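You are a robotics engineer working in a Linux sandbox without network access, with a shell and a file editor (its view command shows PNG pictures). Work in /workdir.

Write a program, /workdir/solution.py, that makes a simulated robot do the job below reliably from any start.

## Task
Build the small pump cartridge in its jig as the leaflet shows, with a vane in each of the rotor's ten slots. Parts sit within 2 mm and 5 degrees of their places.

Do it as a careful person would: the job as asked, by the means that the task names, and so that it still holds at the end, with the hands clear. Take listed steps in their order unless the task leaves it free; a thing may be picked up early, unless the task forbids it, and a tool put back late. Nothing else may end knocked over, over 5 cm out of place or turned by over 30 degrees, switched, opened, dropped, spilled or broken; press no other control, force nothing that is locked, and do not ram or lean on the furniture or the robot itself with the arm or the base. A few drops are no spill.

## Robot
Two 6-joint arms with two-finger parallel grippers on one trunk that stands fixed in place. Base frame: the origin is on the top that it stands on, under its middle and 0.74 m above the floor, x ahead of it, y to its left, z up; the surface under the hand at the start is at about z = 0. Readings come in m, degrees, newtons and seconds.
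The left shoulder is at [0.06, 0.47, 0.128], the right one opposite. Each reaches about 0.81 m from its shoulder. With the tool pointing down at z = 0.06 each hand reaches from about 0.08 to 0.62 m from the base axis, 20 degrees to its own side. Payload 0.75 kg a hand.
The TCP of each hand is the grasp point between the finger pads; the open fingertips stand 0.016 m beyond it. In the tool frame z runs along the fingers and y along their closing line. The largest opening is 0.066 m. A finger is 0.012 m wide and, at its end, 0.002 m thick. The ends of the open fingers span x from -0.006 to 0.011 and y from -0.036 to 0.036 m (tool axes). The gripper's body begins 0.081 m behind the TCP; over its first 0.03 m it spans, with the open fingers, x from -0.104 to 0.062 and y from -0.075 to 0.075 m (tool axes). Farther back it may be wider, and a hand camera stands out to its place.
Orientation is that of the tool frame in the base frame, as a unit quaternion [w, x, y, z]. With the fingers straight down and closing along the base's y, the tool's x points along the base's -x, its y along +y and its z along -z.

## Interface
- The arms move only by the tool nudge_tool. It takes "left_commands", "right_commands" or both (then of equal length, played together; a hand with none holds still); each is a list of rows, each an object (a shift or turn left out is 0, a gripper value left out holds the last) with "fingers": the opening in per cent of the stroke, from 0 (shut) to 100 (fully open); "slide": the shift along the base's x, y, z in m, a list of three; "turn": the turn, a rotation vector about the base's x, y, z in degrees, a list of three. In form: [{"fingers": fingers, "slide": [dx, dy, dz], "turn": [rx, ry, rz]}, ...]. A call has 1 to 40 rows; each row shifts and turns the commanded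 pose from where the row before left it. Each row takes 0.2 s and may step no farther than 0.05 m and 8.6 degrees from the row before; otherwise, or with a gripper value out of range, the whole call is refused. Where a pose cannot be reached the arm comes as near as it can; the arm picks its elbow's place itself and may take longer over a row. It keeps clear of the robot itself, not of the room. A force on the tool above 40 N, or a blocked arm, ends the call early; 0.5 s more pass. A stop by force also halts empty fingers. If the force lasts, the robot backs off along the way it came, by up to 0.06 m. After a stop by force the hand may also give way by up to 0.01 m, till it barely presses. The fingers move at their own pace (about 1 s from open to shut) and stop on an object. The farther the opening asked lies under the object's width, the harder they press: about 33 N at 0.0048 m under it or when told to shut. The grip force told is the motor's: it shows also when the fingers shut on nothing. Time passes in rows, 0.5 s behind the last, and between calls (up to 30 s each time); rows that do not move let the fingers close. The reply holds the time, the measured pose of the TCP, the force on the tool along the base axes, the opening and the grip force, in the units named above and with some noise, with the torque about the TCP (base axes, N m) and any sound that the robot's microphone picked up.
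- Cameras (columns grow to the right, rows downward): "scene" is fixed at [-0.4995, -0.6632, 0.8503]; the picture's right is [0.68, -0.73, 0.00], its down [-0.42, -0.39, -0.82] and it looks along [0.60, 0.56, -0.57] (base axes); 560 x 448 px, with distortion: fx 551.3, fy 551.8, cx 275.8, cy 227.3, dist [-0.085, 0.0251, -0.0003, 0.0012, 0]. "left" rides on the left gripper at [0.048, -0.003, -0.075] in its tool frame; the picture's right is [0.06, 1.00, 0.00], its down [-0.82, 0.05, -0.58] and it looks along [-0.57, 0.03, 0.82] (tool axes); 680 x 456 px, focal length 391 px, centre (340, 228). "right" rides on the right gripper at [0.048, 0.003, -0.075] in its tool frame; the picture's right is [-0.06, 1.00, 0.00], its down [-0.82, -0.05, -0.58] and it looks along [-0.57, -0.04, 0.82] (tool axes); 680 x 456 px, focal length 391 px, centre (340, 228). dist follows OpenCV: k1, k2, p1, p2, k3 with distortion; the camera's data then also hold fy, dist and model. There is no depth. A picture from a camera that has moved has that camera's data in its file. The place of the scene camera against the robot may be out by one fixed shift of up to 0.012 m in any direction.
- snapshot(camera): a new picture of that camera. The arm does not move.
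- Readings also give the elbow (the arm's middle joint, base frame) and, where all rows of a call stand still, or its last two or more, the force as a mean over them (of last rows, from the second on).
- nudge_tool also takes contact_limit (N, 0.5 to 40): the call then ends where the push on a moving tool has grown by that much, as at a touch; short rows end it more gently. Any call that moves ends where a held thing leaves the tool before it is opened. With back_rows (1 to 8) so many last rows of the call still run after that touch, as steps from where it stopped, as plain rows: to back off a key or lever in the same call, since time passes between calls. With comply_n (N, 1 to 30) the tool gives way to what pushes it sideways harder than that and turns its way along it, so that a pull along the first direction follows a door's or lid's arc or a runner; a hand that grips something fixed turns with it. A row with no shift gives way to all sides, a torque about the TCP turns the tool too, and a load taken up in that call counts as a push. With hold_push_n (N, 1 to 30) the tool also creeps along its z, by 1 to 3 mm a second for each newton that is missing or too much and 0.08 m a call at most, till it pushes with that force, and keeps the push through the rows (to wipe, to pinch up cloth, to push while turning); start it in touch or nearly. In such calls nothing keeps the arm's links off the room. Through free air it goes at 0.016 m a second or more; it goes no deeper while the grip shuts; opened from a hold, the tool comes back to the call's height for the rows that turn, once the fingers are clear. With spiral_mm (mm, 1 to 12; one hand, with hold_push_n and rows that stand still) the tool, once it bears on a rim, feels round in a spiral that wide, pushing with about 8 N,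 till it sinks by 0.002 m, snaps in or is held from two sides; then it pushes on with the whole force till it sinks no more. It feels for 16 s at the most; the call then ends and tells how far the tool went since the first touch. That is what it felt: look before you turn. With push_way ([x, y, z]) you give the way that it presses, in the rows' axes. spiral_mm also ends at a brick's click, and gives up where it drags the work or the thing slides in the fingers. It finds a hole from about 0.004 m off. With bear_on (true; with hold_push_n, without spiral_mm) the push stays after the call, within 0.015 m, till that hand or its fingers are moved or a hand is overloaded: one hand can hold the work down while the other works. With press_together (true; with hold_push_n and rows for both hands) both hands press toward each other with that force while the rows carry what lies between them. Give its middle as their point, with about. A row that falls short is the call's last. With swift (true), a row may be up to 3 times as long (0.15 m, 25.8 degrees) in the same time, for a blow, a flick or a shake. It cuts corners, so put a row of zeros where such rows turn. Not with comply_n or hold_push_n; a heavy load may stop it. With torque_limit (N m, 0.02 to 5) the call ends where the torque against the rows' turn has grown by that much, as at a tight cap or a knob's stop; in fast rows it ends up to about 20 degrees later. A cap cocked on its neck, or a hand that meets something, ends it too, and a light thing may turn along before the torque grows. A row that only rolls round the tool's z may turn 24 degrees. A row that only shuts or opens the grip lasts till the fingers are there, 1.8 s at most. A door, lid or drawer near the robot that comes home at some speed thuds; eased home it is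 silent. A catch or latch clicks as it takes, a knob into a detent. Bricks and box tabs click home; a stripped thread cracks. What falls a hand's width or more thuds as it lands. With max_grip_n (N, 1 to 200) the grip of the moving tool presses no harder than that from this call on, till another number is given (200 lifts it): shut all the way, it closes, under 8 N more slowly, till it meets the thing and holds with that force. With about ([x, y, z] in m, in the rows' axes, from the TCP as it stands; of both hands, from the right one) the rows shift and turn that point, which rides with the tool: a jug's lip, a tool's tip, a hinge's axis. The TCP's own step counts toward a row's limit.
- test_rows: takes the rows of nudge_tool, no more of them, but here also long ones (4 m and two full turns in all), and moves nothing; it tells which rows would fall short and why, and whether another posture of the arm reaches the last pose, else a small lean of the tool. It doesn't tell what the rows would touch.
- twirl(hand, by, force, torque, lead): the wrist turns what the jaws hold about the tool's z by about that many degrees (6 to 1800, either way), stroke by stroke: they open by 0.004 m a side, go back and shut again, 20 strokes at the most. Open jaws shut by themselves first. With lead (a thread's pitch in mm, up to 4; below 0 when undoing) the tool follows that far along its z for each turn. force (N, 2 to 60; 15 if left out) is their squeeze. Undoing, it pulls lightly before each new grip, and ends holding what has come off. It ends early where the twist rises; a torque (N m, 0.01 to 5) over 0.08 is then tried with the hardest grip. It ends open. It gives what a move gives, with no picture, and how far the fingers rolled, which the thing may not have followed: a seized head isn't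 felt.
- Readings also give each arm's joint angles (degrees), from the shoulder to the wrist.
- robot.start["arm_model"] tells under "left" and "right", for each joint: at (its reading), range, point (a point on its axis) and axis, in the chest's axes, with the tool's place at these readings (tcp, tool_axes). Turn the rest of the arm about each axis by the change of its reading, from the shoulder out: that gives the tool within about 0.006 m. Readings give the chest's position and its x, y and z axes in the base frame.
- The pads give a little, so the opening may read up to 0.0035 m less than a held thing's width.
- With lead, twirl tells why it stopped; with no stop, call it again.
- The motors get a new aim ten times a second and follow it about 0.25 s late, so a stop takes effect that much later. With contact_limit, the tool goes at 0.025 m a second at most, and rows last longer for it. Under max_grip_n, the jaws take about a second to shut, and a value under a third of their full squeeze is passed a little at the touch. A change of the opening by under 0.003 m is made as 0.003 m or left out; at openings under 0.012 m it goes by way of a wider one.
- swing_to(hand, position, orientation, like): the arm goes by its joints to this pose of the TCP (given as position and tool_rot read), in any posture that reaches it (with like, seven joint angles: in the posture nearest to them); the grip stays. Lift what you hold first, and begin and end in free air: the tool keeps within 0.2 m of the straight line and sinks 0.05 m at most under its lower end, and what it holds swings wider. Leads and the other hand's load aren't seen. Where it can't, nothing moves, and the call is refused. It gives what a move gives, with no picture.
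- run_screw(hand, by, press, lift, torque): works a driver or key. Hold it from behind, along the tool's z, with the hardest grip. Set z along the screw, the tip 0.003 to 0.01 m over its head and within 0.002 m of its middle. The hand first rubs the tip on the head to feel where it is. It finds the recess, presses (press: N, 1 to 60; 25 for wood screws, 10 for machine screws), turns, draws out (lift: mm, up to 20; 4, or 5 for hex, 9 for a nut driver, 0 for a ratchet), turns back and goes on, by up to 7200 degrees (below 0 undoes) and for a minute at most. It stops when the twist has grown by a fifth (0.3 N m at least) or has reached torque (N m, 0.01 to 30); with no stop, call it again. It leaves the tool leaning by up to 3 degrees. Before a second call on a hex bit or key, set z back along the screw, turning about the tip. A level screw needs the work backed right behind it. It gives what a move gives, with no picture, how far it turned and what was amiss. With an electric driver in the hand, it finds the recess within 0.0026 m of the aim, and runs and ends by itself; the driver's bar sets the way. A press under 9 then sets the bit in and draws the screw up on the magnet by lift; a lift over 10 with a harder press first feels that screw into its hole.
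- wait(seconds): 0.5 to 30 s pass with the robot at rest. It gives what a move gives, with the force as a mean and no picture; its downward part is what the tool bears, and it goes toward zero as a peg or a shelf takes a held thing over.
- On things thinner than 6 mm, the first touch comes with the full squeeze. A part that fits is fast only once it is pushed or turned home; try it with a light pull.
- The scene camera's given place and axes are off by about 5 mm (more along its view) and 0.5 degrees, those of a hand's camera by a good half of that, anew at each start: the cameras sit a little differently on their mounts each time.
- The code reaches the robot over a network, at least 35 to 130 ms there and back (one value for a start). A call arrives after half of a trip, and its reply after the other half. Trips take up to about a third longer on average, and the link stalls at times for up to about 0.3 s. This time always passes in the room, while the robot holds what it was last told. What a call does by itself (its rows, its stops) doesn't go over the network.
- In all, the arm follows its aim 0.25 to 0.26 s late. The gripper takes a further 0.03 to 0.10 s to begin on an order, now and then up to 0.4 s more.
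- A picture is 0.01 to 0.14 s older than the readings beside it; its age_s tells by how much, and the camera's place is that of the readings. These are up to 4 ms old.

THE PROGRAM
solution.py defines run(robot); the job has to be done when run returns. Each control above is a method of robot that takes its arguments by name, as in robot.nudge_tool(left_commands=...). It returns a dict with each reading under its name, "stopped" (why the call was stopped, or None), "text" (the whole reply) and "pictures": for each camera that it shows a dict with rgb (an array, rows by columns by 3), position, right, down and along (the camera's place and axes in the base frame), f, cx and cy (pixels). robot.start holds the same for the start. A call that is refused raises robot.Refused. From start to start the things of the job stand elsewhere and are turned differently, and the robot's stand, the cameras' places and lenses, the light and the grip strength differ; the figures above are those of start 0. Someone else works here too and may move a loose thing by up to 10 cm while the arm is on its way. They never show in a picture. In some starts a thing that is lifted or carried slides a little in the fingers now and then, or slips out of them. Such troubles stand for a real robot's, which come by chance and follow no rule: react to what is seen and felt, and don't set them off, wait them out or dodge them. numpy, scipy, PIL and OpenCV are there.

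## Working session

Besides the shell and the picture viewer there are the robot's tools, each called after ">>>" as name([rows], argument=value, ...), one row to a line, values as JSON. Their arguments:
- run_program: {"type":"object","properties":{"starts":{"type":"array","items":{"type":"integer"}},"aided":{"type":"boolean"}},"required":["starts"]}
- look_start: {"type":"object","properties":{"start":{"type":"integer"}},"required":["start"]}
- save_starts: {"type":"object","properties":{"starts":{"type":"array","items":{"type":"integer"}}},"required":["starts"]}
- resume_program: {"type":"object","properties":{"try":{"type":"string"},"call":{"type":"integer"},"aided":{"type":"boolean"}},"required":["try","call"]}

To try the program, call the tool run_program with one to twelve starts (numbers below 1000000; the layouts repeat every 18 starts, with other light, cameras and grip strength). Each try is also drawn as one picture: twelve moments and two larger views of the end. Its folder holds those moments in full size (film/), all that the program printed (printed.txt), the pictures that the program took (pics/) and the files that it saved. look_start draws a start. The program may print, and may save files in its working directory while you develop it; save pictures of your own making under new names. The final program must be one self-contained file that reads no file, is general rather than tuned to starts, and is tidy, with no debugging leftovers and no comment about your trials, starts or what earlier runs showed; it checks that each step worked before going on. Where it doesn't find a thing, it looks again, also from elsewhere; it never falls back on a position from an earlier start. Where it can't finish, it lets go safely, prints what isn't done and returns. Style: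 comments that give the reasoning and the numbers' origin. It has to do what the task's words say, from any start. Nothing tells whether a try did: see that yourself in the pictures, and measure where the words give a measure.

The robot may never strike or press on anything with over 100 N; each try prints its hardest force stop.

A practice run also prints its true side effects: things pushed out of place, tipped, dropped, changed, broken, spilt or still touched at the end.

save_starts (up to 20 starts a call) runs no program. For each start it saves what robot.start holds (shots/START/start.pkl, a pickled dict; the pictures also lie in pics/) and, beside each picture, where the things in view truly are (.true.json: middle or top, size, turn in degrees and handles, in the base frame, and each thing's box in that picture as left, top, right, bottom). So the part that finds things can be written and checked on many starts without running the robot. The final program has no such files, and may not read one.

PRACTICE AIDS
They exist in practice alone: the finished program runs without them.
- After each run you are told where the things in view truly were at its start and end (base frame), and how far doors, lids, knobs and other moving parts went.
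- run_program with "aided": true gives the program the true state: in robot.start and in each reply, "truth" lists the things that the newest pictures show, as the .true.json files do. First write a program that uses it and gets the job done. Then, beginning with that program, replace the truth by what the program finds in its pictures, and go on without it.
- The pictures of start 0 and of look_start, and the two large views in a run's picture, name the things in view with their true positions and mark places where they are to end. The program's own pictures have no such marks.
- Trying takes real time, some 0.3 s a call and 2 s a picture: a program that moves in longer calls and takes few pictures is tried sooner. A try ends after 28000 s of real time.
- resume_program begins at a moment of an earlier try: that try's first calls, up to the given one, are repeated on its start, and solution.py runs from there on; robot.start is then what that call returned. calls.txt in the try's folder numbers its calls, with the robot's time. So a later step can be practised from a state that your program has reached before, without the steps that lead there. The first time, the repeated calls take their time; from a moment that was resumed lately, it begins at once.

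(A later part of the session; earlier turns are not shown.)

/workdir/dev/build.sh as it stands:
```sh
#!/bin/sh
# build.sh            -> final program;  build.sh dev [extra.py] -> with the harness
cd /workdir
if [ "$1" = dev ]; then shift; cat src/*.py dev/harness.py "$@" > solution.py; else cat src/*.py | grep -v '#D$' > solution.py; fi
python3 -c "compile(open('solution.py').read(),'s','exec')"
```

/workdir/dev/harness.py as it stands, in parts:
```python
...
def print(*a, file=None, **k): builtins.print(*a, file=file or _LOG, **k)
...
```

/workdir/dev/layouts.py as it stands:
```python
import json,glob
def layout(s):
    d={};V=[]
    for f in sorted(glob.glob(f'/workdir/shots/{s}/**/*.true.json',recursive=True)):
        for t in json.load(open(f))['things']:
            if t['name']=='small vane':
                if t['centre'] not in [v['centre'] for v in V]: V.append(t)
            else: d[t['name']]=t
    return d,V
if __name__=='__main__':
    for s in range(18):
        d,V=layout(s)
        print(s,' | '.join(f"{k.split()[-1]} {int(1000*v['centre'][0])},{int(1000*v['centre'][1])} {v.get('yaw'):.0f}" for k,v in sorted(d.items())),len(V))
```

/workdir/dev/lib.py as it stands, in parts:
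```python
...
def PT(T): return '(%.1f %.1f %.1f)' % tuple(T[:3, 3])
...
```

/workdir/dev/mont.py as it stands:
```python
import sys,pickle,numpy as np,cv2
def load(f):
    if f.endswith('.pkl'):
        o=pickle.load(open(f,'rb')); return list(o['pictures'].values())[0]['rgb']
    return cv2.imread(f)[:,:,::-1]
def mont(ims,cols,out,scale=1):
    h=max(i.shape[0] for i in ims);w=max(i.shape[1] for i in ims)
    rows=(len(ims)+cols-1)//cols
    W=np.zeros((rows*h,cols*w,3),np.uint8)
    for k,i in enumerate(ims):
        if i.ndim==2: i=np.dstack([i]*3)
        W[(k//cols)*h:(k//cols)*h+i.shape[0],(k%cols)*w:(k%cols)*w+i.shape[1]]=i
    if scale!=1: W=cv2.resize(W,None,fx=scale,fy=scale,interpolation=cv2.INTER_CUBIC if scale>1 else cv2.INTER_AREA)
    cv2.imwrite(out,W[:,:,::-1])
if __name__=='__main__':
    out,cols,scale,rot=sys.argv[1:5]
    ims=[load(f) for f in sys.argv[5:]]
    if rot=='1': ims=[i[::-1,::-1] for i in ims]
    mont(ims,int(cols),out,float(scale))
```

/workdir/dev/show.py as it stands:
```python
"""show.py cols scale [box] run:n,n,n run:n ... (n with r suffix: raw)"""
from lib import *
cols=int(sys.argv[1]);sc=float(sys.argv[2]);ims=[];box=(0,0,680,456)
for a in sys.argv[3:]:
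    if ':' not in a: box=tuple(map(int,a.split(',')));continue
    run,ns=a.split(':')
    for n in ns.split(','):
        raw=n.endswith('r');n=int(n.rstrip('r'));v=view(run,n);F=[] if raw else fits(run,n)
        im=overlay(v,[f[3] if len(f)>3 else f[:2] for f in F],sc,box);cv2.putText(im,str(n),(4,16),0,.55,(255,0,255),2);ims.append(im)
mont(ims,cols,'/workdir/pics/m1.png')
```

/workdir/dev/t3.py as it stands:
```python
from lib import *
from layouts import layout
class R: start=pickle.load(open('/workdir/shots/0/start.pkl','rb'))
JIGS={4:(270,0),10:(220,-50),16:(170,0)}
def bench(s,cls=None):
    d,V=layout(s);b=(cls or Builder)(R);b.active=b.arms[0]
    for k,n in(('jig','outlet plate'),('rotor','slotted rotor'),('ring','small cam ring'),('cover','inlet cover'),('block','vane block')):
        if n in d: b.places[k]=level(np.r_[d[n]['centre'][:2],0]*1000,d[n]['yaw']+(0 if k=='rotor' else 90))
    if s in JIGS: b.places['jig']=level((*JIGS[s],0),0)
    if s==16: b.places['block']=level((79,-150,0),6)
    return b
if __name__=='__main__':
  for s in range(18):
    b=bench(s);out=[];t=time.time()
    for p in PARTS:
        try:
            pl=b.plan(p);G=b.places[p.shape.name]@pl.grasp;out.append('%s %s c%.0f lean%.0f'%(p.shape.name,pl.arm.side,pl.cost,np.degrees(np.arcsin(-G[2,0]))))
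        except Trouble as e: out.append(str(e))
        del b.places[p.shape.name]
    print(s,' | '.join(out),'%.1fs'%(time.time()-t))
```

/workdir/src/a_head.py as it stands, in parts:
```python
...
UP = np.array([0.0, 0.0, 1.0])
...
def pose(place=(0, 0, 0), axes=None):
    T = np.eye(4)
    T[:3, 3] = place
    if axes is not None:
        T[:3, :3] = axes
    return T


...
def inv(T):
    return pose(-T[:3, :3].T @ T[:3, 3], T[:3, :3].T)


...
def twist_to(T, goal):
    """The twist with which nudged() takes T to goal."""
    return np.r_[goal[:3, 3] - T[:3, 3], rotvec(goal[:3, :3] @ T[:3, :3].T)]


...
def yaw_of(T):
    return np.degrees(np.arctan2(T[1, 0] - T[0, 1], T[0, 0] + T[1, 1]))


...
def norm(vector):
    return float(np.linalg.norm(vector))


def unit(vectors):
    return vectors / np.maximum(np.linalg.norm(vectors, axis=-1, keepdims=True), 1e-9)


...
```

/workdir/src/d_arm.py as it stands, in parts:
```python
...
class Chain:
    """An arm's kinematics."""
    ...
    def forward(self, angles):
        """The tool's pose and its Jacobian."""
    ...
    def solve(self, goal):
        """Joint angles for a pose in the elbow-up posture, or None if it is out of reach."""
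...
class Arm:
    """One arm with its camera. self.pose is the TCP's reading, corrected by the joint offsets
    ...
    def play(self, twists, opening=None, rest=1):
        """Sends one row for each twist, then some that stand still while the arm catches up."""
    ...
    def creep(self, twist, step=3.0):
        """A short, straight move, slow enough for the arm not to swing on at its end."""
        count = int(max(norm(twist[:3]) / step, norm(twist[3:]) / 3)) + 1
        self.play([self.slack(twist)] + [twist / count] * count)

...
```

```bash
cd /workdir && grep -n 't2[6-9][0-9]\.' runs/021_start10/moves.txt | cut -d: -f2 | sed -n 1,24p; cat > dev/t6.py <<'E'
from lib import *
import re
# force at rest against elbow angle over all views
rows=[]
for run in sorted(glob.glob('/workdir/runs/021_start*')):
    T={}
    for l in open(run+'/moves.txt'):
        m=re.match(r'\d+ t([\d.]+) (\w) \((.*?)\) F\[(.*?)\] w([\d.]+) g(\d+)',l)
        T[float(m[1])]=(np.array(m[4].split(),float),float(m[5]),int(m[6]))
    for f in sorted(glob.glob(run+'/v*.pkl')):
        d=pickle.load(open(f,'rb'));t=min(T,key=lambda k:abs(k-d['t']))
        F,w,g=T[t];rows.append((d['angles'][2],norm(F),g>20 and w>8,*d['angles']))
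R=np.array(rows,float)
for ld in(0,1):
  for lo in range(30,150,10):
    m=(R[:,0]>=lo)&(R[:,0]<lo+10)&(R[:,2]==ld)
    if m.any(): print(ld,lo,m.sum(),R[m,1].mean().round(1),R[m,1].max().round(1))
E
cd dev && python3 t6.py
```

```text
119 t260.9 l (42.5 179.8 87.6) F[ 1. -1.  3.] w30.1 g0 sent 14 [-112.5   98.8  -20.7   -3.7    6.    38.1] op30.0 
120 t261.6 l (42.4 180.0 87.4) F[ 0. -1.  3.] w30.1 g0 sent 0   
121 t264.5 l (45.9 176.7 65.2) F[ 1. -2.  4.] w30.1 g0 sent 10 [  3.8  -3.6 -24.   -0.    0.5   0.4]  
122 t266.1 l (43.7 175.5 56.7) F[ 1. -1.  3.] w30.1 g0 sent 4 [-3.3 -0.4 -7.1  0.1 -0.2 -1. ]  
123 t267.2 l (44.9 177.1 54.3) F[ 1. -1.  3.] w30.1 g0 sent 2 [ 1.9  0.9 -1.5  0.1  0.2  0.3]  
124 t269.2 l (44.4 175.5 41.4) F[ 1. -1.  3.] w30.1 g0 sent 6 [ -1.6  -0.9 -13.3  -0.1  -0.1  -0.1]  
125 t270.5 l (44.1 175.7 37.1) F[ 2. -1.  4.] w30.1 g0 sent 3 [ 0.   0.7 -3.9  0.1 -0.1 -0.2]  
126 t271.9 l (44.1 175.6 36.6) F[ 2. -0.  6.] w12.8 g33 sent 0  op0.0 
127 t272.6 l (44.1 175.6 36.6) F[ 1. -2.  6.] w12.8 g33 sent 0   
128 t275.2 l (43.6 180.5 76.1) F[ -0.   0. -14.] w12.8 g33 sent 9 [ 2.3 -6.2 53.5 -1.5 -0.6 -0.1]  
129 t276.0 l (43.7 180.4 76.3) F[  0.  -1. -14.] w12.8 g33 sent 0   
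130 t279.8 l (244.3 0.1 137.1) F[ 2. -2. -5.] w12.8 g33 sent 14 [ 198.7 -176.1   60.6   -0.5    0.2   -6.6]  
131 t280.5 l (244.3 0.3 136.6) F[ 2. -3. -4.] w12.8 g33 sent 0   
132 t282.6 l (216.1 -9.4 102.5) F[-2.  6. -2.] w12.5 g33 sent 5 [-40.8 -16.3  -2.5  -1.1  -3.4  -0.3]  
133 t284.6 l (215.7 -9.4 98.6) F[ 11. -12.   3.] w12.2 g33 sent 6 [-14.2  -6.1   3.   -2.9  -2.5  -0.1]  
134 t286.6 l (215.6 -10.8 98.6) F[ 3. 11.  1.] w12.2 g33 sent 6 [-13.   -8.6  -6.2  -0.    0.9  -1.7]  
135 t287.3 l (215.6 -10.9 98.6) F[ 3. 10.  0.] w12.2 g33 sent 0   
136 t289.4 l (213.1 -12.9 99.0) F[13. -3.  2.] w12.2 g33 sent 6 [-12.4  -4.1   6.3   1.8  -6.2   1. ]  
137 t291.2 l (212.7 -15.4 99.5) F[10.  5. -2.] w12.2 g33 sent 5 [-11.8  -5.2   0.4  -1.1   0.9  -1.4]  
138 t292.9 l (212.4 -16.1 99.5) F[16. -4.  4.] w12.2 g33 sent 5 [-10.   -2.    0.   -0.4   0.7  -1.6]  
139 t294.7 l (210.8 -17.9 100.0) F[21. -7.  4.] w12.5 g33 sent 5 [-9.8 -1.3  0.  -0.2  0.6 -1.4]  
140 t296.4 l (213.1 -15.7 100.4) F[-6. 13. -4.] w12.2 g33 sent 4 [-8.8  1.8  0.2  0.7  0.5 -1.7]  
141 t298.2 l (212.6 -15.4 100.2) F[ 3. -1. -2.] w12.2 g33 sent 5 [-12.7   0.1   0.4   0.7   0.2  -1.9]  Traceback (most recent call last):
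  File "/workdir/dev/t6.py", line 11, in <module>
    d=pickle.load(open(f,'rb'));t=min(T,key=lambda k:abs(k-d['t']))
                                  ~~~^^^^^^^^^^^^^^^^^^^^^^^^^^^^^^
  File "/workdir/dev/t6.py", line 11, in <lambda>
    d=pickle.load(open(f,'rb'));t=min(T,key=lambda k:abs(k-d['t']))
                                                           ~^^^^^
KeyError: 't'
```

```bash
cd /workdir/dev && cat > t6.py <<'E'
from lib import *
import re
S=pickle.load(open('/workdir/shots/0/start.pkl','rb'))
ch={s:Chain(S['arm_model'][s],np.array(S['chest position'])*1000) for s in('left','right')}
for run,ns in(('021_start10',range(18,34)),('021_start4',range(14,22)),('021_start16',range(12,20))):
  for n in ns:
    try: d=pickle.load(open(f'/workdir/runs/{run}/v{n:03d}.pkl','rb'))
    except Exception: continue
    J=ch[d['side']].forward(d['angles'])[1]
    Jm=np.vstack([np.degrees(J[:3])/1000,J[3:]])
    A=np.linalg.inv(Jm.T)[:3]
    print(run,n,d['side'],PT(d['tool']),'op %.0f'%d['opening'],d['angles'].round(0),'N per Nm',np.linalg.norm(A,axis=0).round(1))
E
python3 t6.py
```

```text
021_start10 18 right (263.2 -62.6 113.2) op 66 [  68.   19.   88.  -12.   73. -107.] N per Nm [2.3 3.4 5.3 0.2 3.4 2.3]
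021_start10 19 right (353.3 -108.7 135.5) op 66 [  54.   19.   83.  -11.   77. -121.] N per Nm [2.2 3.4 5.6 0.2 3.5 2.3]
021_start10 20 right (321.0 -69.0 97.5) op 66 [  57.   26.   79.   -3.   77. -111.] N per Nm [2.1 3.5 5.9 0.1 3.6 2.1]
021_start10 21 right (318.5 -69.5 64.6) op 61 [  57.   30.   79.   -2.   77. -112.] N per Nm [2.1 3.5 5.9 0.2 3.6 2. ]
021_start10 22 right (346.2 -68.7 148.8) op 66 [  58.   24.   73.  -10.   82. -119.] N per Nm [2.1 3.7 6.4 0.1 3.7 2.2]
021_start10 23 right (320.1 -67.4 99.1) op 66 [  57.   26.   80.   -3.   77. -116.] N per Nm [2.1 3.5 5.9 0.1 3.6 2.1]
021_start10 24 right (318.8 -67.6 67.5) op 61 [  57.   30.   79.   -2.   77. -117.] N per Nm [2.1 3.5 5.9 0.2 3.6 2. ]
021_start10 25 right (228.4 28.7 149.6) op 61 [  71.   34.   55.   -2.   92. -124.] N per Nm [1.9 4.7 8.8 0.  4.8 1.9]
021_start10 26 right (224.0 -46.2 115.1) op 61 [  69.   22.   83.   -3.   80. -126.] N per Nm [2.2 3.4 5.6 0.2 3.5 2.2]
021_start10 27 right (238.2 -37.0 155.4) op 66 [  70.   17.   82.   -8.   76. -136.] N per Nm [2.3 3.5 5.7 0.2 3.5 2.3]
021_start10 28 left (224.7 25.7 186.6) op 66 [ 68.  17.  76.   4.  79. -22.] N per Nm [2.3 3.6 6.2 0.3 3.7 2.3]
021_start10 29 left (228.9 -60.0 176.8) op 66 [ 71.  39.  41.  -0.  90. 161.] N per Nm [ 1.9  6.7 13.   0.3  6.8  1.9]
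021_start10 30 left (286.9 -7.6 127.2) op 66 [ 55.  39.  54.  23.  89. -91.] N per Nm [1.9 4.9 9.1 0.1 4.6 2.6]
021_start10 31 left (269.8 -16.2 162.1) op 66 [ 63.  37.  47.   7.  92. -83.] N per Nm [ 1.9  5.5 10.6  0.1  5.6  2. ]
021_start10 32 left (226.2 -45.5 152.6) op 66 [ 68.  44.  36.   7.  98. 103.] N per Nm [ 1.8  7.7 15.3  0.2  7.8  2.1]
021_start10 33 left (157.9 84.0 104.3) op 66 [  68.   26.   82.   12.   92. -140.] N per Nm [2.1 3.5 5.7 0.7 3.5 2.1]
021_start4 14 right (326.2 -33.2 117.7) op 66 [  49.   37.   59.   24.   90. -103.] N per Nm [1.9 4.4 8.1 0.2 4.2 2.5]
021_start4 15 right (278.3 2.1 136.2) op 66 [  68.   33.   60.   -9.   83. -113.] N per Nm [2.  4.3 7.9 0.2 4.4 2.1]
021_start4 16 right (262.8 -1.5 105.1) op 66 [ 67.  47.  42.  -1. 104.   5.] N per Nm [ 1.8  6.4 12.4  0.4  6.5  1.8]
021_start4 17 right (413.7 -67.2 141.3) op 66 [  51.   38.   51.   -6.   88. -131.] N per Nm [1.9 5.1 9.7 0.1 5.2 2. ]
021_start4 18 right (399.1 -72.6 86.9) op 66 [  50.   37.   63.   -1.   79. -133.] N per Nm [1.9 4.2 7.6 0.  4.3 1.9]
021_start4 19 right (419.2 -70.7 149.1) op 66 [  51.   34.   57.   -8.   82. -131.] N per Nm [1.9 4.6 8.5 0.3 4.6 2.1]
021_start4 20 right (376.1 8.2 84.6) op 66 [  59.   45.   49.   -9.   79. -127.] N per Nm [ 1.8  5.3 10.2  0.3  5.4  2. ]
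021_start4 21 right (375.4 10.0 67.0) op 62 [  59.   47.   48.   -8.   80. -128.] N per Nm [ 1.8  5.5 10.6  0.2  5.6  2. ]
021_start16 12 right (192.3 -113.5 220.5) op 66 [ 65.   0.  92.   8.  83. -56.] N per Nm [2.8 3.3 5.1 0.3 3.4 2.8]
021_start16 13 right (194.2 -65.0 160.6) op 66 [ 68.  10.  91.   8.  74. -54.] N per Nm [2.5 3.3 5.2 0.3 3.4 2.6]
021_start16 14 right (210.9 20.9 135.4) op 66 [  70.   41.   45.    7.  100. -139.] N per Nm [ 1.9  5.8 11.3  0.2  5.9  2. ]
021_start16 15 right (152.8 0.2 129.7) op 66 [75. 29. 69. 10. 84. 79.] N per Nm [2.  3.9 6.9 0.1 3.9 2.1]
021_start16 16 right (226.8 -46.6 125.6) op 66 [ 57.  22.  83.  28.  77. -95.] N per Nm [2.2 3.4 5.6 0.4 3.3 2.5]
021_start16 17 right (166.1 2.0 110.5) op 66 [ 74.  22.  82.   7.  66. 138.] N per Nm [2.2 3.5 5.7 0.4 3.5 2.3]
021_start16 18 right (303.7 19.4 135.6) op 66 [ 62.  34.  58.   4.  77. 157.] N per Nm [1.9 4.5 8.4 0.4 4.6 2. ]
021_start16 19 right (296.5 7.7 74.6) op 66 [ 61.  28.  81.   8.  52. 157.] N per Nm [2.1 3.5 5.8 0.9 3.5 2.6]
```

```bash
cd /workdir && sed -n 41,50p runs/021_start10/log.txt | cut -c1-200; sed -n 87,93p runs/021_start10/log.txt | cut -c1-200;  cd dev; sed -i "s/(('021_start10',range(18,34)).*:$/(('021_start10',range(34,40)),):/" t6.py; python3 t6.py; python3 show.py 3 0.7 021_start10:35,36,37
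```

```text
PLAN ring 35.20185007748997 left 0 lean 32.0
 v34 find ring (48.2 136.3 0.8 y7.6 t0.1) sc 0.69 n159
at grasp [-0.41 -0.62 -0.62 -0.04 -0.11  0.09]
 v36 fit ring (239.9 -39.0 99.6 y-1.8 t3.4) sc 0.67 n135
held [-2.35  0.73 -1.91  1.7   2.7  -1.02]
 v36 fit jig (201.1 -55.1 -0.4 y-1.8 t0.3) sc 0.63 n73
 !! t282.6 left stopped in row 6 (left hand): the force on the tool passed its limit at 40 N (the readings are from after the stop); the commanded pose is now the measured one {} (216.1 -9.4 102.5)
 v37 fit ring (210.5 -51.5 62.3 y-2.3 t5.6) sc 0.57 n135
held [-4.4  -0.97  0.72 -2.15  5.77 -2.42]
 v37 fit jig (201.8 -56.0 -1.0 y-1.6 t0.6) sc 0.57 n112
PLAN ring 40.62803118674626 left 0 lean 32.0
 v41 find ring (45.8 131.8 0.8 y10.7 t0.1) sc 0.72 n168
at grasp [ 0.78  1.24 -0.78  0.61  0.18  0.14]
 v43 fit ring (241.2 -37.4 101.8 y0.3 t1.7) sc 0.56 n134
held [-1.04  1.87 -2.2   1.76  0.86  1.22]
 !! t377.9 left stopped in row 4 (left hand): the force on the tool passed its limit at 40 N (the readings are from after the stop); the commanded pose is now the measured one {} (214.7 -10.6 103.0)
 v44 fit ring (209.8 -52.2 62.5 y0.1 t4.5) sc 0.56 n131
021_start10 34 left (42.4 180.0 87.4) op 30 [  73.   -4.  129.   31.   61. -114.] N per Nm [3.5 3.7 3.9 1.3 3.5 3.6]
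021_start10 35 left (43.7 180.4 76.3) op 13 [  73.   -1.  129.   31.   61. -114.] N per Nm [3.4 3.7 3.9 1.3 3.5 3.5]
021_start10 36 left (244.3 0.3 136.6) op 13 [  58.   44.   46.   25.  103. -114.] N per Nm [ 1.8  5.7 11.   0.7  5.3  3.1]
021_start10 37 left (215.6 -10.9 98.6) op 12 [  62.   40.   58.   23.   90. -114.] N per Nm [1.9 4.5 8.2 0.3 4.2 2.4]
021_start10 38 left (268.7 18.1 141.8) op 12 [  55.   43.   46.   24.  104. -116.] N per Nm [ 1.8  5.7 11.   0.7  5.4  3. ]
021_start10 39 left (218.7 -7.0 88.0) op 12 [  65.   33.   70.   14.   76. -110.] N per Nm [2.  3.8 6.7 0.2 3.8 2.2]
```

View /workdir/pics/m1.png

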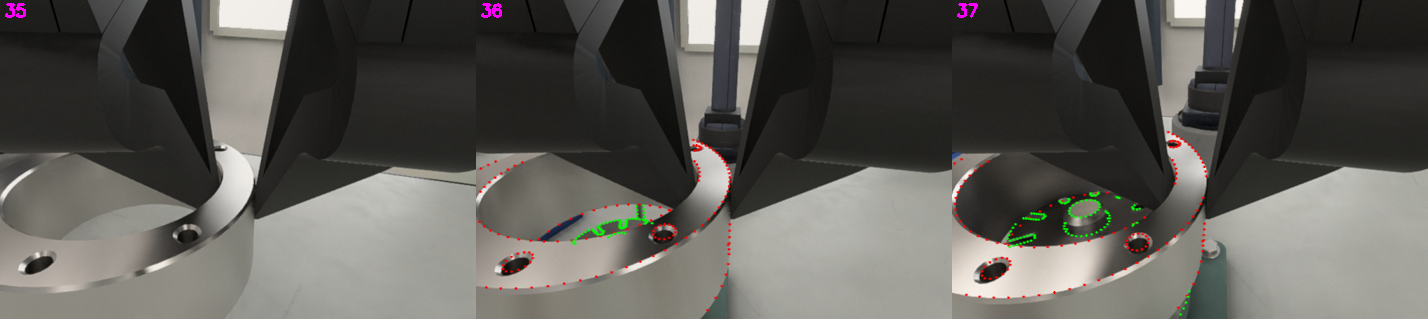

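```bash
cd /workdir && cat dev/x6.py; grep -n ' 28[0-2]\.' runs/021_start10/calls.txt; grep -n ' 14[3-5]\.' runs/021_start4/calls.txt; ls runs/021_start10/*.pkl | grep -v '/v0'; grep -n 'pictures' src/*.py
```

```text
def run(robot):
    b=Assembler(robot)
    try:
        for a in b.arms: a.calibrate_mount(robot.start['pictures'][a.side])
        DEV['verbose']=0
        b.survey([JIG,ROTOR,RING,COVER,BLOCK]);print({k:P(v) for k,v in b.places.items()})
        b.ready(b.plan(PARTS[0]).arm)
        DEV['verbose']=1
        for part in PARTS[:2]: b.fit_in(part)
        station=b.choose_station();b.ready(station.arm);b.active.play([]);save_state(b,'ringed')
        for k in range(10): b.put_vane(station,b.take_vane(station))
        save_state(b,'vaned');b.fit_in(PARTS[2])
        print('time',b.active.reply['time_s'],time.process_time())
    except Exception: print(traceback.format_exc())
164:164 280.5 s nudge_tool
165:165 280.6 s snapshot
166:166 282.6 s nudge_tool
81:81 143.2 s nudge_tool
82:82 144.0 s nudge_tool
83:83 144.1 s snapshot
84:84 145.4 s nudge_tool
runs/021_start10/fits.pkl
runs/021_start10/v100.pkl
runs/021_start10/v101.pkl
runs/021_start10/v102.pkl
runs/021_start10/v103.pkl
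runs/021_start10/v104.pkl
runs/021_start10/v105.pkl
runs/021_start10/v106.pkl
runs/021_start10/v107.pkl
runs/021_start10/v108.pkl
runs/021_start10/v109.pkl
runs/021_start10/v110.pkl
runs/021_start10/v111.pkl
runs/021_start10/v112.pkl
runs/021_start10/v113.pkl
runs/021_start10/v114.pkl
runs/021_start10/v115.pkl
runs/021_start10/v116.pkl
runs/021_start10/v117.pkl
runs/021_start10/v118.pkl
runs/021_start10/v119.pkl
runs/021_start10/v120.pkl
runs/021_start10/v121.pkl
runs/021_start10/v122.pkl
runs/021_start10/v123.pkl
runs/021_start10/v124.pkl
runs/021_start10/v125.pkl
runs/021_start10/v126.pkl
runs/021_start10/v127.pkl
runs/021_start10/v128.pkl
runs/021_start10/v129.pkl
runs/021_start10/v130.pkl
runs/021_start10/v131.pkl
runs/021_start10/v132.pkl
runs/021_start10/v133.pkl
runs/021_start10/v134.pkl
runs/021_start10/v135.pkl
runs/021_start10/v136.pkl
runs/021_start10/v137.pkl
runs/021_start10/v138.pkl
runs/021_start10/v139.pkl
runs/021_start10/v140.pkl
runs/021_start10/v141.pkl
runs/021_start10/v142.pkl
runs/021_start10/v143.pkl
runs/021_start10/v144.pkl
runs/021_start10/v145.pkl
runs/021_start10/v146.pkl
runs/021_start10/v147.pkl
runs/021_start10/v148.pkl
runs/021_start10/v149.pkl
runs/021_start10/v150.pkl
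runs/021_start10/v151.pkl
runs/021_start10/v152.pkl
runs/021_start10/v153.pkl
runs/021_start10/v154.pkl
runs/021_start10/v155.pkl
runs/021_start10/v156.pkl
runs/021_start10/v157.pkl
runs/021_start10/v158.pkl
runs/021_start10/v159.pkl
runs/021_start10/v160.pkl
runs/021_start10/v161.pkl
runs/021_start10/v162.pkl
runs/021_start10/v163.pkl
runs/021_start10/v164.pkl
runs/021_start10/v165.pkl
runs/021_start10/v166.pkl
runs/021_start10/v167.pkl
runs/021_start10/v168.pkl
runs/021_start10/v169.pkl
runs/021_start10/v170.pkl
runs/021_start10/v171.pkl
runs/021_start10/v172.pkl
runs/021_start10/v173.pkl
runs/021_start10/v174.pkl
runs/021_start10/v175.pkl
runs/021_start10/v176.pkl
runs/021_start10/v177.pkl
runs/021_start10/v178.pkl
runs/021_start10/v179.pkl
runs/021_start10/v180.pkl
runs/021_start10/v181.pkl
runs/021_start10/v182.pkl
runs/021_start10/v183.pkl
runs/021_start10/v184.pkl
runs/021_start10/v185.pkl
runs/021_start10/v186.pkl
runs/021_start10/v187.pkl
runs/021_start10/v188.pkl
runs/021_start10/v189.pkl
runs/021_start10/v190.pkl
runs/021_start10/v191.pkl
runs/021_start10/v192.pkl
runs/021_start10/v193.pkl
runs/021_start10/v194.pkl
runs/021_start10/v195.pkl
runs/021_start10/v196.pkl
runs/021_start10/v197.pkl
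runs/021_start10/v198.pkl
runs/021_start10/v199.pkl
runs/021_start10/v200.pkl
runs/021_start10/v201.pkl
runs/021_start10/v202.pkl
runs/021_start10/v203.pkl
src/b_shapes.py:3:# All sizes were measured in close pictures from many sides. Each thing has its origin in
src/d_arm.py:84:        self.calibrate_mount(robot.start["pictures"][side])
src/d_arm.py:245:        picture = self.robot.snapshot(camera=self.side)["pictures"][self.side]
```

```bash
cd /workdir && cat >> dev/harness.py <<'E'
def fix_start(robot, s):
    st = pickle.load(open('/workdir/shots/%d/start.pkl' % s, 'rb'))
    for k in st: robot.start.setdefault(k, st[k])
    robot.start['pictures'] = st['pictures']
E
ls shots; cat > dev/x8.py <<'E'

def run(robot):
    side='left' if robot.start['left_grip_force']>10 else 'right'
    fix_start(robot,10 if side=='left' else 4)
    a=Arm(robot,side)
    try:
        R0=a.pose[:3,:3];way=unit((a.pose[:3,3]-a.chain.shoulder)*[1,1,0])
        a.creep(np.r_[-way*30,0,0,0],3);a.creep(np.r_[UP*(190-a.pose[2,3]),0,0,0],4)
        for elbow in (62,52,44,38):
            r=min(range(400,680,3),key=lambda r:abs((lambda q:999 if q is None else q[2])(a.chain.solve(pose(a.chain.shoulder*[1,1,0]+way*r+UP*190,R0)))-elbow))
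            G=pose(a.chain.shoulder*[1,1,0]+way*r+UP*190,R0)
            for speed in (4,8,13,20):
                out=[]
                for name,d in (('in',-way*40),('out',way*40),('down',-UP*40),('up',UP*40)):
                    if name in('in','down'):
                        for k in range(2): a.creep(twist_to(a.pose,G),3)
                    n=int(round(40/speed));a.play([np.r_[d/n,0,0,0]]*n)
                    out.append('%s %s q%.0f F%.0f'%(name,'STOP' if a.stopped else 'ok',a.angles[2],norm(a.force)))
                print('elbow',elbow,'r',r,'speed',speed,out)
    except Exception: print(traceback.format_exc())
E
dev/build.sh dev dev/x8.py
```

```text
0
1
10
11
12
13
14
15
16
17
2
3
4
5
6
7
8
9
```

>>> resume_program(try="021_start10", call=165)

```text
start 10: the program ran to its end; ended at 505 s after 131 calls; force stops 9, the hardest at 40 N; side effects: none; picture: runs/022_start10/film.png
truly, at the start (base frame, m): slotted rotor middle [0.317, -0.075, 0.017], turned -81.0 degrees; small cam ring middle [0.065, 0.143, 0.017], turned -80.0 degrees; inlet cover middle [0.348, 0.115, 0.014], turned 25.0 degrees; small vane middle [0.11, -0.166, 0.021], turned -20.0 degrees; small vane middle [0.09, -0.222, 0.021], turned -20.0 degrees; small vane middle [0.08, -0.251, 0.021], turned -20.0 degrees; small vane middle [0.146, -0.179, 0.021], turned -20.0 degrees; small vane middle [0.136, -0.207, 0.021], turned -20.0 degrees; small vane middle [0.126, -0.235, 0.021], turned -20.0 degrees; small vane middle [0.116, -0.263, 0.021], turned -20.0 degrees; lid middle [0.57, 0.51, 0.153], turned -80.0 degrees; penetrating oil can middle [0.57, 0.51, 0.081], turned -80.0 degrees; leaflet middle [0.515, -0.229, 0.133], turned -85.0 degrees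; vane block middle [0.108, -0.229, 0.008], turned -110.0 degrees
truly, at the end (base frame, m): slotted rotor middle [0.22, -0.05, 0.049], turned -57.0 degrees; small cam ring middle [0.221, 0.216, 0.017], turned -57.0 degrees; inlet cover middle [0.348, 0.115, 0.014], turned 25.0 degrees; small vane middle [0.11, -0.166, 0.021], turned -20.0 degrees; small vane middle [0.09, -0.222, 0.021], turned -20.0 degrees; small vane middle [0.08, -0.251, 0.021], turned -20.0 degrees; small vane middle [0.146, -0.179, 0.021], turned -20.0 degrees; small vane middle [0.136, -0.207, 0.021], turned -20.0 degrees; small vane middle [0.126, -0.235, 0.021], turned -20.0 degrees; small vane middle [0.116, -0.263, 0.021], turned -20.0 degrees; outlet plate middle [0.22, -0.05, 0.041], turned -105.0 degrees; vane block middle [0.108, -0.229, 0.008], turned -110.0 degrees; leaflet middle [0.515, -0.229, 0.133], turned -85.0 degrees; box of nitrile gloves middle [0.57, -0.58, 0.033], turned -98.0 degrees
```

>>> resume_program(try="021_start4", call=83)

```text
start 4: the program ran to its end; ended at 396 s after 131 calls; force stops 20, the hardest at 40 N; side effects: none; picture: runs/023_start4/film.png
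truly, at the start (base frame, m): slotted rotor middle [0.412, -0.072, 0.017], turned -142.0 degrees; small cam ring middle [0.237, 0.174, 0.017], turned 100.0 degrees; inlet cover middle [0.396, 0.193, 0.014], turned -159.0 degrees; small vane middle [0.153, -0.16, 0.021], turned 28.0 degrees; small vane middle [0.167, -0.186, 0.021], turned 28.0 degrees; small vane middle [0.181, -0.213, 0.021], turned 28.0 degrees; small vane middle [0.195, -0.239, 0.021], turned 28.0 degrees; small vane middle [0.187, -0.142, 0.021], turned 28.0 degrees; small vane middle [0.201, -0.168, 0.021], turned 28.0 degrees; small vane middle [0.215, -0.195, 0.021], turned 28.0 degrees; small vane middle [0.229, -0.221, 0.021], turned 28.0 degrees; small vane middle [0.243, -0.248, 0.021], turned 28.0 degrees; lid middle [0.62, 0.56, 0.153], turned -80.0 degrees; penetrating oil can middle [0.62, 0.56, 0.081], turned -80.0 degrees; vane block middle [0.198, -0.204, 0.008], turned -62.0 degrees; leaflet middle [0.589, -0.092, 0.133], turned -90.0 degrees
truly, at the end (base frame, m): slotted rotor middle [0.353, -0.04, 0.017], turned -62.0 degrees; small cam ring middle [0.237, 0.174, 0.017], turned 100.0 degrees; inlet cover middle [0.396, 0.193, 0.014], turned -159.0 degrees; small vane middle [0.153, -0.16, 0.021], turned 28.0 degrees; small vane middle [0.167, -0.186, 0.021], turned 28.0 degrees; small vane middle [0.181, -0.213, 0.021], turned 28.0 degrees; small vane middle [0.195, -0.239, 0.021], turned 28.0 degrees; small vane middle [0.209, -0.266, 0.021], turned 28.0 degrees; small vane middle [0.187, -0.142, 0.021], turned 28.0 degrees; small vane middle [0.201, -0.168, 0.021], turned 28.0 degrees; small vane middle [0.215, -0.195, 0.021], turned 28.0 degrees; small vane middle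 [0.229, -0.221, 0.021], turned 28.0 degrees; small vane middle [0.243, -0.248, 0.021], turned 28.0 degrees; outlet plate middle [0.27, 0.0, 0.041], turned -90.0 degrees; leaflet middle [0.589, -0.092, 0.133], turned -90.0 degrees; vane block middle [0.198, -0.204, 0.008], turned -62.0 degrees
```

```bash
cd /workdir && for r in 022_start10 023_start4; do cut -c1-150 runs/$r/log.txt | sed 's/stopped in row/row/;s/the force on the tool passed its limit at 40 N (the readings are from after the stop)/F40/'; done; head -8 runs/022_start10/moves.txt;  head -8 runs/023_start4/moves.txt
```

```text
 v0 fit fingers (0.1 0.4 0.0 y-0.0 t0.0) sc -0.01 n114
 !! t282.8 left row 7 (left hand): F40; the commanded pos
 !! t290.1 left row 5 (left hand): F40; the commanded pos
 !! t291.8 left row 6 (left hand): F40; the commanded pos
 !! t293.3 left row 6 (left hand): F40; the commanded pos
 !! t295.7 left row 9 (row 9: the arm is stretched; short by 0.003 m and 0.0 degrees) {} (283.8 -0.0 97.7)
 !! t297.9 left row 9 (left hand): F40; the commanded pos
 !! t300.4 left row 11 (left hand): F40; the commanded po
elbow 62 r 457 speed 4 ['in STOP q49 F16', 'out STOP q16 F16', 'down ok q45 F12', 'up ok q41 F20']
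 !! t308.0 left row 8 (left hand): F40; the commanded pos
 !! t310.8 left row 12 (left hand): F40; the commanded po
 !! t317.0 left row 11 (left hand): F40; the commanded po
elbow 62 r 457 speed 8 ['in ok q67 F18', 'out ok q52 F18', 'down ok q67 F17', 'up ok q60 F12']
 !! t337.9 left row 4 (left hand): the held thing left the tool; the commanded pose is now the measured one {'heard': 'thud'} (229.6 53.7 2
elbow 62 r 457 speed 13 ['in ok q75 F17', 'out STOP q63 F3', 'down ok q68 F12', 'up ok q62 F6']
elbow 62 r 457 speed 20 ['in ok q75 F12', 'out ok q62 F13', 'down ok q68 F4', 'up ok q61 F13']
elbow 52 r 478 speed 4 ['in ok q67 F14', 'out ok q51 F15', 'down ok q60 F16', 'up ok q52 F10']
elbow 52 r 478 speed 8 ['in ok q68 F14', 'out ok q52 F16', 'down ok q62 F15', 'up ok q54 F8']
elbow 52 r 478 speed 13 ['in ok q68 F14', 'out ok q53 F14', 'down ok q60 F9', 'up ok q54 F7']
elbow 52 r 478 speed 20 ['in ok q68 F15', 'out ok q54 F14', 'down ok q60 F6', 'up ok q52 F15']
elbow 44 r 493 speed 4 ['in ok q62 F16', 'out ok q45 F17', 'down ok q54 F18', 'up ok q46 F14']
elbow 44 r 493 speed 8 ['in ok q63 F15', 'out ok q44 F17', 'down ok q54 F17', 'up ok q46 F9']
elbow 44 r 493 speed 13 ['in ok q62 F16', 'out ok q46 F16', 'down ok q52 F8', 'up ok q44 F16']
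elbow 44 r 493 speed 20 ['in ok q63 F16', 'out ok q45 F17', 'down ok q53 F10', 'up ok q46 F9']
elbow 38 r 502 speed 4 ['in ok q59 F15', 'out ok q40 F17', 'down ok q49 F19', 'up ok q40 F18']
elbow 38 r 502 speed 8 ['in ok q59 F16', 'out ok q38 F18', 'down ok q48 F18', 'up ok q40 F10']
elbow 38 r 502 speed 13 ['in ok q59 F17', 'out ok q39 F19', 'down ok q50 F19', 'up ok q40 F18']
elbow 38 r 502 speed 20 ['in ok q59 F15', 'out ok q39 F18', 'down ok q49 F18', 'up ok q40 F18']
 v0 fit fingers (2.0 -1.8 -6.4 y0.1 t0.2) sc 0.80 n114
 !! t146.0 right row 6 (right hand): F40; the commanded p
 !! t153.2 right row 33 (row 33: the arm is stretched; short by 0.005 m and 0.0 degrees) {} (372.7 8.2 166.3)
 !! t155.1 right row 4 (right hand): F40; the commanded p
 !! t156.6 right row 4 (right hand): F40; the commanded p
 !! t158.2 right row 3 (right hand): F40; the commanded p
 !! t159.9 right row 6 (row 6: joint 2 at its end (1 is at the shoulder); short by 0.004 m and 0.0 degrees) {} (368.9 5.1 40.5)
 !! t162.5 right row 10 (right hand): F40; the commanded 
 !! t165.7 right row 13 (right hand): F40; the commanded 
elbow 62 r 502 speed 4 ['in STOP q39 F11', 'out STOP q16 F10', 'down ok q46 F22', 'up ok q44 F18']
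 !! t174.3 right row 13 (right hand): F40; the commanded 
elbow 62 r 502 speed 8 ['in ok q74 F16', 'out ok q62 F18', 'down ok q69 F15', 'up ok q62 F12']
elbow 62 r 502 speed 13 ['in ok q76 F15', 'out ok q64 F17', 'down ok q69 F4', 'up ok q61 F17']
elbow 62 r 502 speed 20 ['in ok q75 F15', 'out ok q63 F17', 'down ok q68 F3', 'up ok q62 F14']
elbow 52 r 526 speed 4 ['in ok q67 F17', 'out ok q51 F19', 'down ok q61 F18', 'up ok q53 F13']
elbow 52 r 526 speed 8 ['in ok q68 F17', 'out ok q53 F19', 'down ok q61 F17', 'up ok q53 F11']
elbow 52 r 526 speed 13 ['in ok q67 F17', 'out ok q52 F19', 'down ok q60 F8', 'up ok q52 F19']
elbow 52 r 526 speed 20 ['in ok q68 F16', 'out ok q52 F18', 'down ok q60 F13', 'up ok q53 F15']
elbow 44 r 541 speed 4 ['in ok q62 F18', 'out ok q45 F21', 'down ok q53 F17', 'up ok q44 F21']
elbow 44 r 541 speed 8 ['in ok q62 F19', 'out ok q44 F21', 'down ok q54 F12', 'up ok q45 F19']
elbow 44 r 541 speed 13 ['in ok q63 F18', 'out ok q45 F21', 'down ok q53 F19', 'up ok q44 F19']
elbow 44 r 541 speed 20 ['in ok q62 F14', 'out ok q45 F19', 'down ok q53 F16', 'up ok q44 F20']
 !! t327.5 right row 5 (right hand): F40; the commanded p
 !! t329.9 right row 9 (row 9: the arm is stretched; short by 0.004 m and 0.0 degrees) {} (374.1 6.5 144.8)
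 !! t332.1 right row 7 (right hand): F40; the commanded p
 !! t333.5 right row 4 (right hand): F40; the commanded p
elbow 38 r 550 speed 4 ['in STOP q46 F6', 'out STOP q15 F8', 'down ok q38 F14', 'up ok q31 F21']
 !! t341.4 right row 9 (right hand): F40; the commanded p
 !! t344.0 right row 10 (right hand): F40; the commanded 
 !! t350.2 right row 11 (right hand): F40; the commanded 
 !! t353.1 right row 12 (right hand): F40; the commanded 
elbow 38 r 550 speed 8 ['in ok q59 F22', 'out ok q36 F21', 'down ok q42 F23', 'up ok q40 F19']
 !! t360.1 right row 14 (right hand): F40; the commanded 
 !! t364.0 right row 17 (right hand): F40; the commanded 
 !! t369.9 right row 13 (right hand): F40; the commanded 
 !! t373.3 right row 14 (right hand): F40; the commanded 
elbow 38 r 550 speed 13 ['in ok q63 F21', 'out ok q44 F18', 'down ok q48 F30', 'up ok q46 F17']
 !! t380.3 right row 18 (right hand): F40; the commanded 
 !! t383.9 right row 16 (right hand): F40; the commanded 
 !! t391.8 right row 18 (right hand): the held thing left the tool; the commanded pose is now the measured one {} (356.0 -21.5 71.4)
 !! t393.3 right row 5 (right hand): the held thing left the tool; the commanded pose is now the measured one {} (359.8 -21.7 78.4)
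elbow 38 r 550 speed 20 ['in ok q66 F17', 'out ok q47 F17', 'down ok q51 F11', 'up ok q47 F6']
1 t280.6 l (256.9 -4.3 130.3) F[ 3. -2. -4.] w12.8 g33 
2 t282.8 l (256.8 8.2 96.6) F[-2.  3. -4.] w12.2 g33 sent 12 [-9.7 29.   3.  -0.4 -0.4  0. ]  
3 t288.5 l (257.7 8.0 193.0) F[-11.  16. -14.] w12.2 g33 sent 25 [  0.   -1.2 101.3  -0.7  -0.2   0.2]  
4 t290.1 l (257.8 10.1 161.1) F[-10.  14. -12.] w12.2 g33 sent 17 [-20.9  41.9   3.2  -3.9  -1.9  -1. ]  
5 t291.8 l (257.9 15.3 134.4) F[-11.  16. -11.] w12.2 g33 sent 19 [-21.   39.1  31.9  -6.7  -2.9  -1.7]  
6 t293.3 l (255.7 29.3 105.8) F[-8. 13. -5.] w12.2 g34 sent 10 [-15.3  36.9   0.    0.    0.    0. ]  
7 t295.7 l (283.8 -0.0 97.7) F[-6. 13. -8.] w12.2 g33 sent 10 [ 15.3 -36.9   0.    0.    0.    0. ]  
8 t297.9 l (279.6 9.7 93.2) F[-11.  16.  -7.] w11.8 g33 sent 40 [-49.6  47.1  95.6 -11.8  -4.6  -5.4]  
1 t144.1 r (379.7 13.8 65.0) F[  4.   5. -10.] w61.5 g33 
2 t146.0 r (372.8 3.8 40.1) F[-5. -9. -6.] w61.5 g33 sent 12 [-17.5 -24.5   4.1   0.3  -0.4  -0.1]  
3 t153.2 r (372.7 8.2 166.3) F[-1. -0. -4.] w61.5 g33 sent 39 [  0.4   2.  158.4   0.8  -0.2   0.2]  
4 t155.1 r (370.8 5.1 119.9) F[ 1.  1. -4.] w61.5 g33 sent 26 [-38.2 -58.3  27.6   1.6  -1.5  -0.5]  
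5 t156.6 r (366.8 0.1 81.2) F[-4. -8. -7.] w61.5 g32 sent 34 [-36.2 -55.   73.9   5.9  -4.   -0.4]  
6 t158.2 r (359.4 -11.1 40.5) F[-5. -7. -6.] w61.5 g33 sent 10 [-22.  -33.4   0.    0.    0.    0. ]  
7 t159.9 r (368.9 5.1 40.5) F[-5. -8. -5.] w61.5 g33 sent 10 [22.  33.4  0.   0.   0.   0. ]  
8 t162.5 r (363.4 -4.0 35.4) F[2. 3. 1.] w61.5 g33 sent 56 [-33.9 -54.4 153.4  12.1  -8.3  -0.5]  
```

```bash
cd /workdir && grep -n '!!\|PLAN\|^The\|STATION\|Trouble' runs/021_start8/log.txt | head -12 | cut -c1-220; sed -n 1,3p runs/021_start8/log.txt | cut -c1-400; cd dev; python3 - <<'E'
from t3 import *
for s in range(18):
    b=bench(s);print(s,{k:(int(v[0,3]),int(v[1,3]),int(yaw_of(v))) for k,v in b.places.items() if k!='mast'})
E
```

```text
10:PLAN rotor 4.514567393239666 left 342.0 lean 0.0
39:PLAN ring 14.34650553943713 left 360 lean 0.0
40: !! t194.5 left row 9 (row 9: the arm would meet the robot's body; short by 0.012 m and 0.0 degrees) {} (106.9 364.8 109.8)
41: !! t195.2 left row 1 (row 1: the arm would meet the robot's body; short by 0.008 m and 0.0 degrees) {} (106.8 364.4 105.1)
42: !! t196.0 left row 1 (row 1: the arm would meet the robot's body; short by 0.009 m and 0.0 degrees) {} (107.2 364.4 103.2)
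44: !! t197.7 left row 1 (row 1: the arm would meet the robot's body; short by 0.004 m and 1.0 degrees) {} (107.2 364.6 102.9)
45: !! t198.4 left row 1 (row 1: the arm would meet the robot's body; short by 0.004 m and 1.0 degrees) {} (107.1 364.7 102.8)
46: !! t199.2 left row 1 (row 1: the arm would meet the robot's body; short by 0.004 m and 1.0 degrees) {} (107.1 364.8 102.6)
47: !! t200.0 left row 1 (row 1: the arm would meet the robot's body; short by 0.004 m and 1.0 degrees) {} (107.1 364.8 102.5)
48: !! t200.7 left row 1 (row 1: the arm would meet the robot's body; short by 0.004 m and 1.0 degrees) {} (107.0 364.9 102.4)
49: !! t201.5 left row 1 (row 1: the arm would meet the robot's body; short by 0.004 m and 1.0 degrees) {} (107.0 365.0 102.3)
50: !! t202.3 left row 1 (row 1: the arm would meet the robot's body; short by 0.004 m and 1.0 degrees) {} (107.0 365.0 102.2)
 v0 fit fingers (3.4 -0.6 -0.8 y0.3 t0.2) sc 0.95 n114
 v0 fit fingers (-3.2 3.7 1.7 y-0.2 t0.2) sc 0.95 n114
{'mast': '(0.0 0.0 0.0 y0.0 t0.0)', 'jig': '(255.4 41.3 6.1 y2.1 t0.0)', 'rotor': '(283.3 152.4 -3.9 y-5.1 t0.0)', 'cover': '(388.8 240.8 -12.1 y-64.9 t0.0)', 'ring': '(411.4 224.2 -15.6 y-64.9 t0.0)', 'block': '(168.5 -121.7 -3.8 y-29.7 t0.0)'}
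0 {'jig': (270, 50, 0), 'rotor': (333, 179, 109), 'ring': (122, 123, -135), 'cover': (390, 47, 112), 'block': (193, -118, 19)}
1 {'jig': (270, 50, 0), 'rotor': (461, 345, -161), 'ring': (206, 384, 135), 'cover': (397, 178, 152), 'block': (129, -11, -4)}
2 {'jig': (270, 150, 0), 'rotor': (63, 178, 92), 'ring': (438, 478, -163), 'cover': (279, 340, 1), 'block': (308, -15, -1)}
3 {'jig': (220, 150, 0), 'rotor': (201, 313, 138), 'ring': (319, 413, -173), 'cover': (349, 207, 140), 'block': (142, -4, 21)}
4 {'rotor': (412, -72, -142), 'ring': (237, 174, -170), 'cover': (396, 193, -69), 'block': (198, -204, 28), 'jig': (270, 0, 0)}
5 {'jig': (270, 150, 0), 'rotor': (40, 198, -147), 'ring': (302, 461, 26), 'cover': (293, 291, -114), 'block': (245, -80, 23)}
6 {'jig': (270, 50, 0), 'rotor': (291, 164, -179), 'ring': (256, 321, 21), 'cover': (421, 179, -96), 'block': (148, -114, -38)}
7 {'jig': (270, 150, 0), 'rotor': (146, 233, 161), 'ring': (365, 338, 155), 'cover': (388, 67, -108), 'block': (140, 39, -25)}
8 {'jig': (270, 50, 0), 'rotor': (301, 160, -8), 'ring': (135, 329, 6), 'cover': (410, 244, -67), 'block': (160, -137, -32)}
9 {'jig': (270, 150, 0), 'rotor': (401, 178, 77), 'ring': (341, 398, -14), 'cover': (102, 220, -49), 'block': (257, -91, 21)}
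10 {'rotor': (317, -75, -81), 'ring': (65, 143, 10), 'cover': (348, 115, 115), 'block': (108, -229, -20), 'jig': (220, -50, 0)}
11 {'jig': (270, 150, 0), 'rotor': (195, 345, -82), 'ring': (302, 509, 162), 'cover': (417, 143, -96), 'block': (235, -15, -3)}
12 {'jig': (270, 150, 0), 'rotor': (263, 272, 156), 'ring': (93, 148, -103), 'cover': (387, 82, -9), 'block': (242, -86, -31)}
13 {'jig': (270, 50, 0), 'rotor': (91, 81, -116), 'ring': (251, 240, -114), 'cover': (457, 316, -34), 'block': (260, -174, -1)}
14 {'jig': (220, 100, 0), 'rotor': (348, 165, -52), 'ring': (330, 306, 42), 'cover': (50, 153, -109), 'block': (231, -116, -14)}
15 {'jig': (270, 50, 0), 'rotor': (128, 49, 19), 'ring': (226, 189, -122), 'cover': (414, 302, -77), 'block': (353, -126, 19)}
16 {'rotor': (309, 13, 10), 'ring': (293, 378, -70), 'cover': (260, 134, -11), 'jig': (170, 0, 0), 'block': (79, -150, 6)}
17 {'jig': (270, 50, 0), 'rotor': (197, 288, 168), 'ring': (127, 77, 161), 'cover': (368, 197, -29), 'block': (205, -136, 12)}
```

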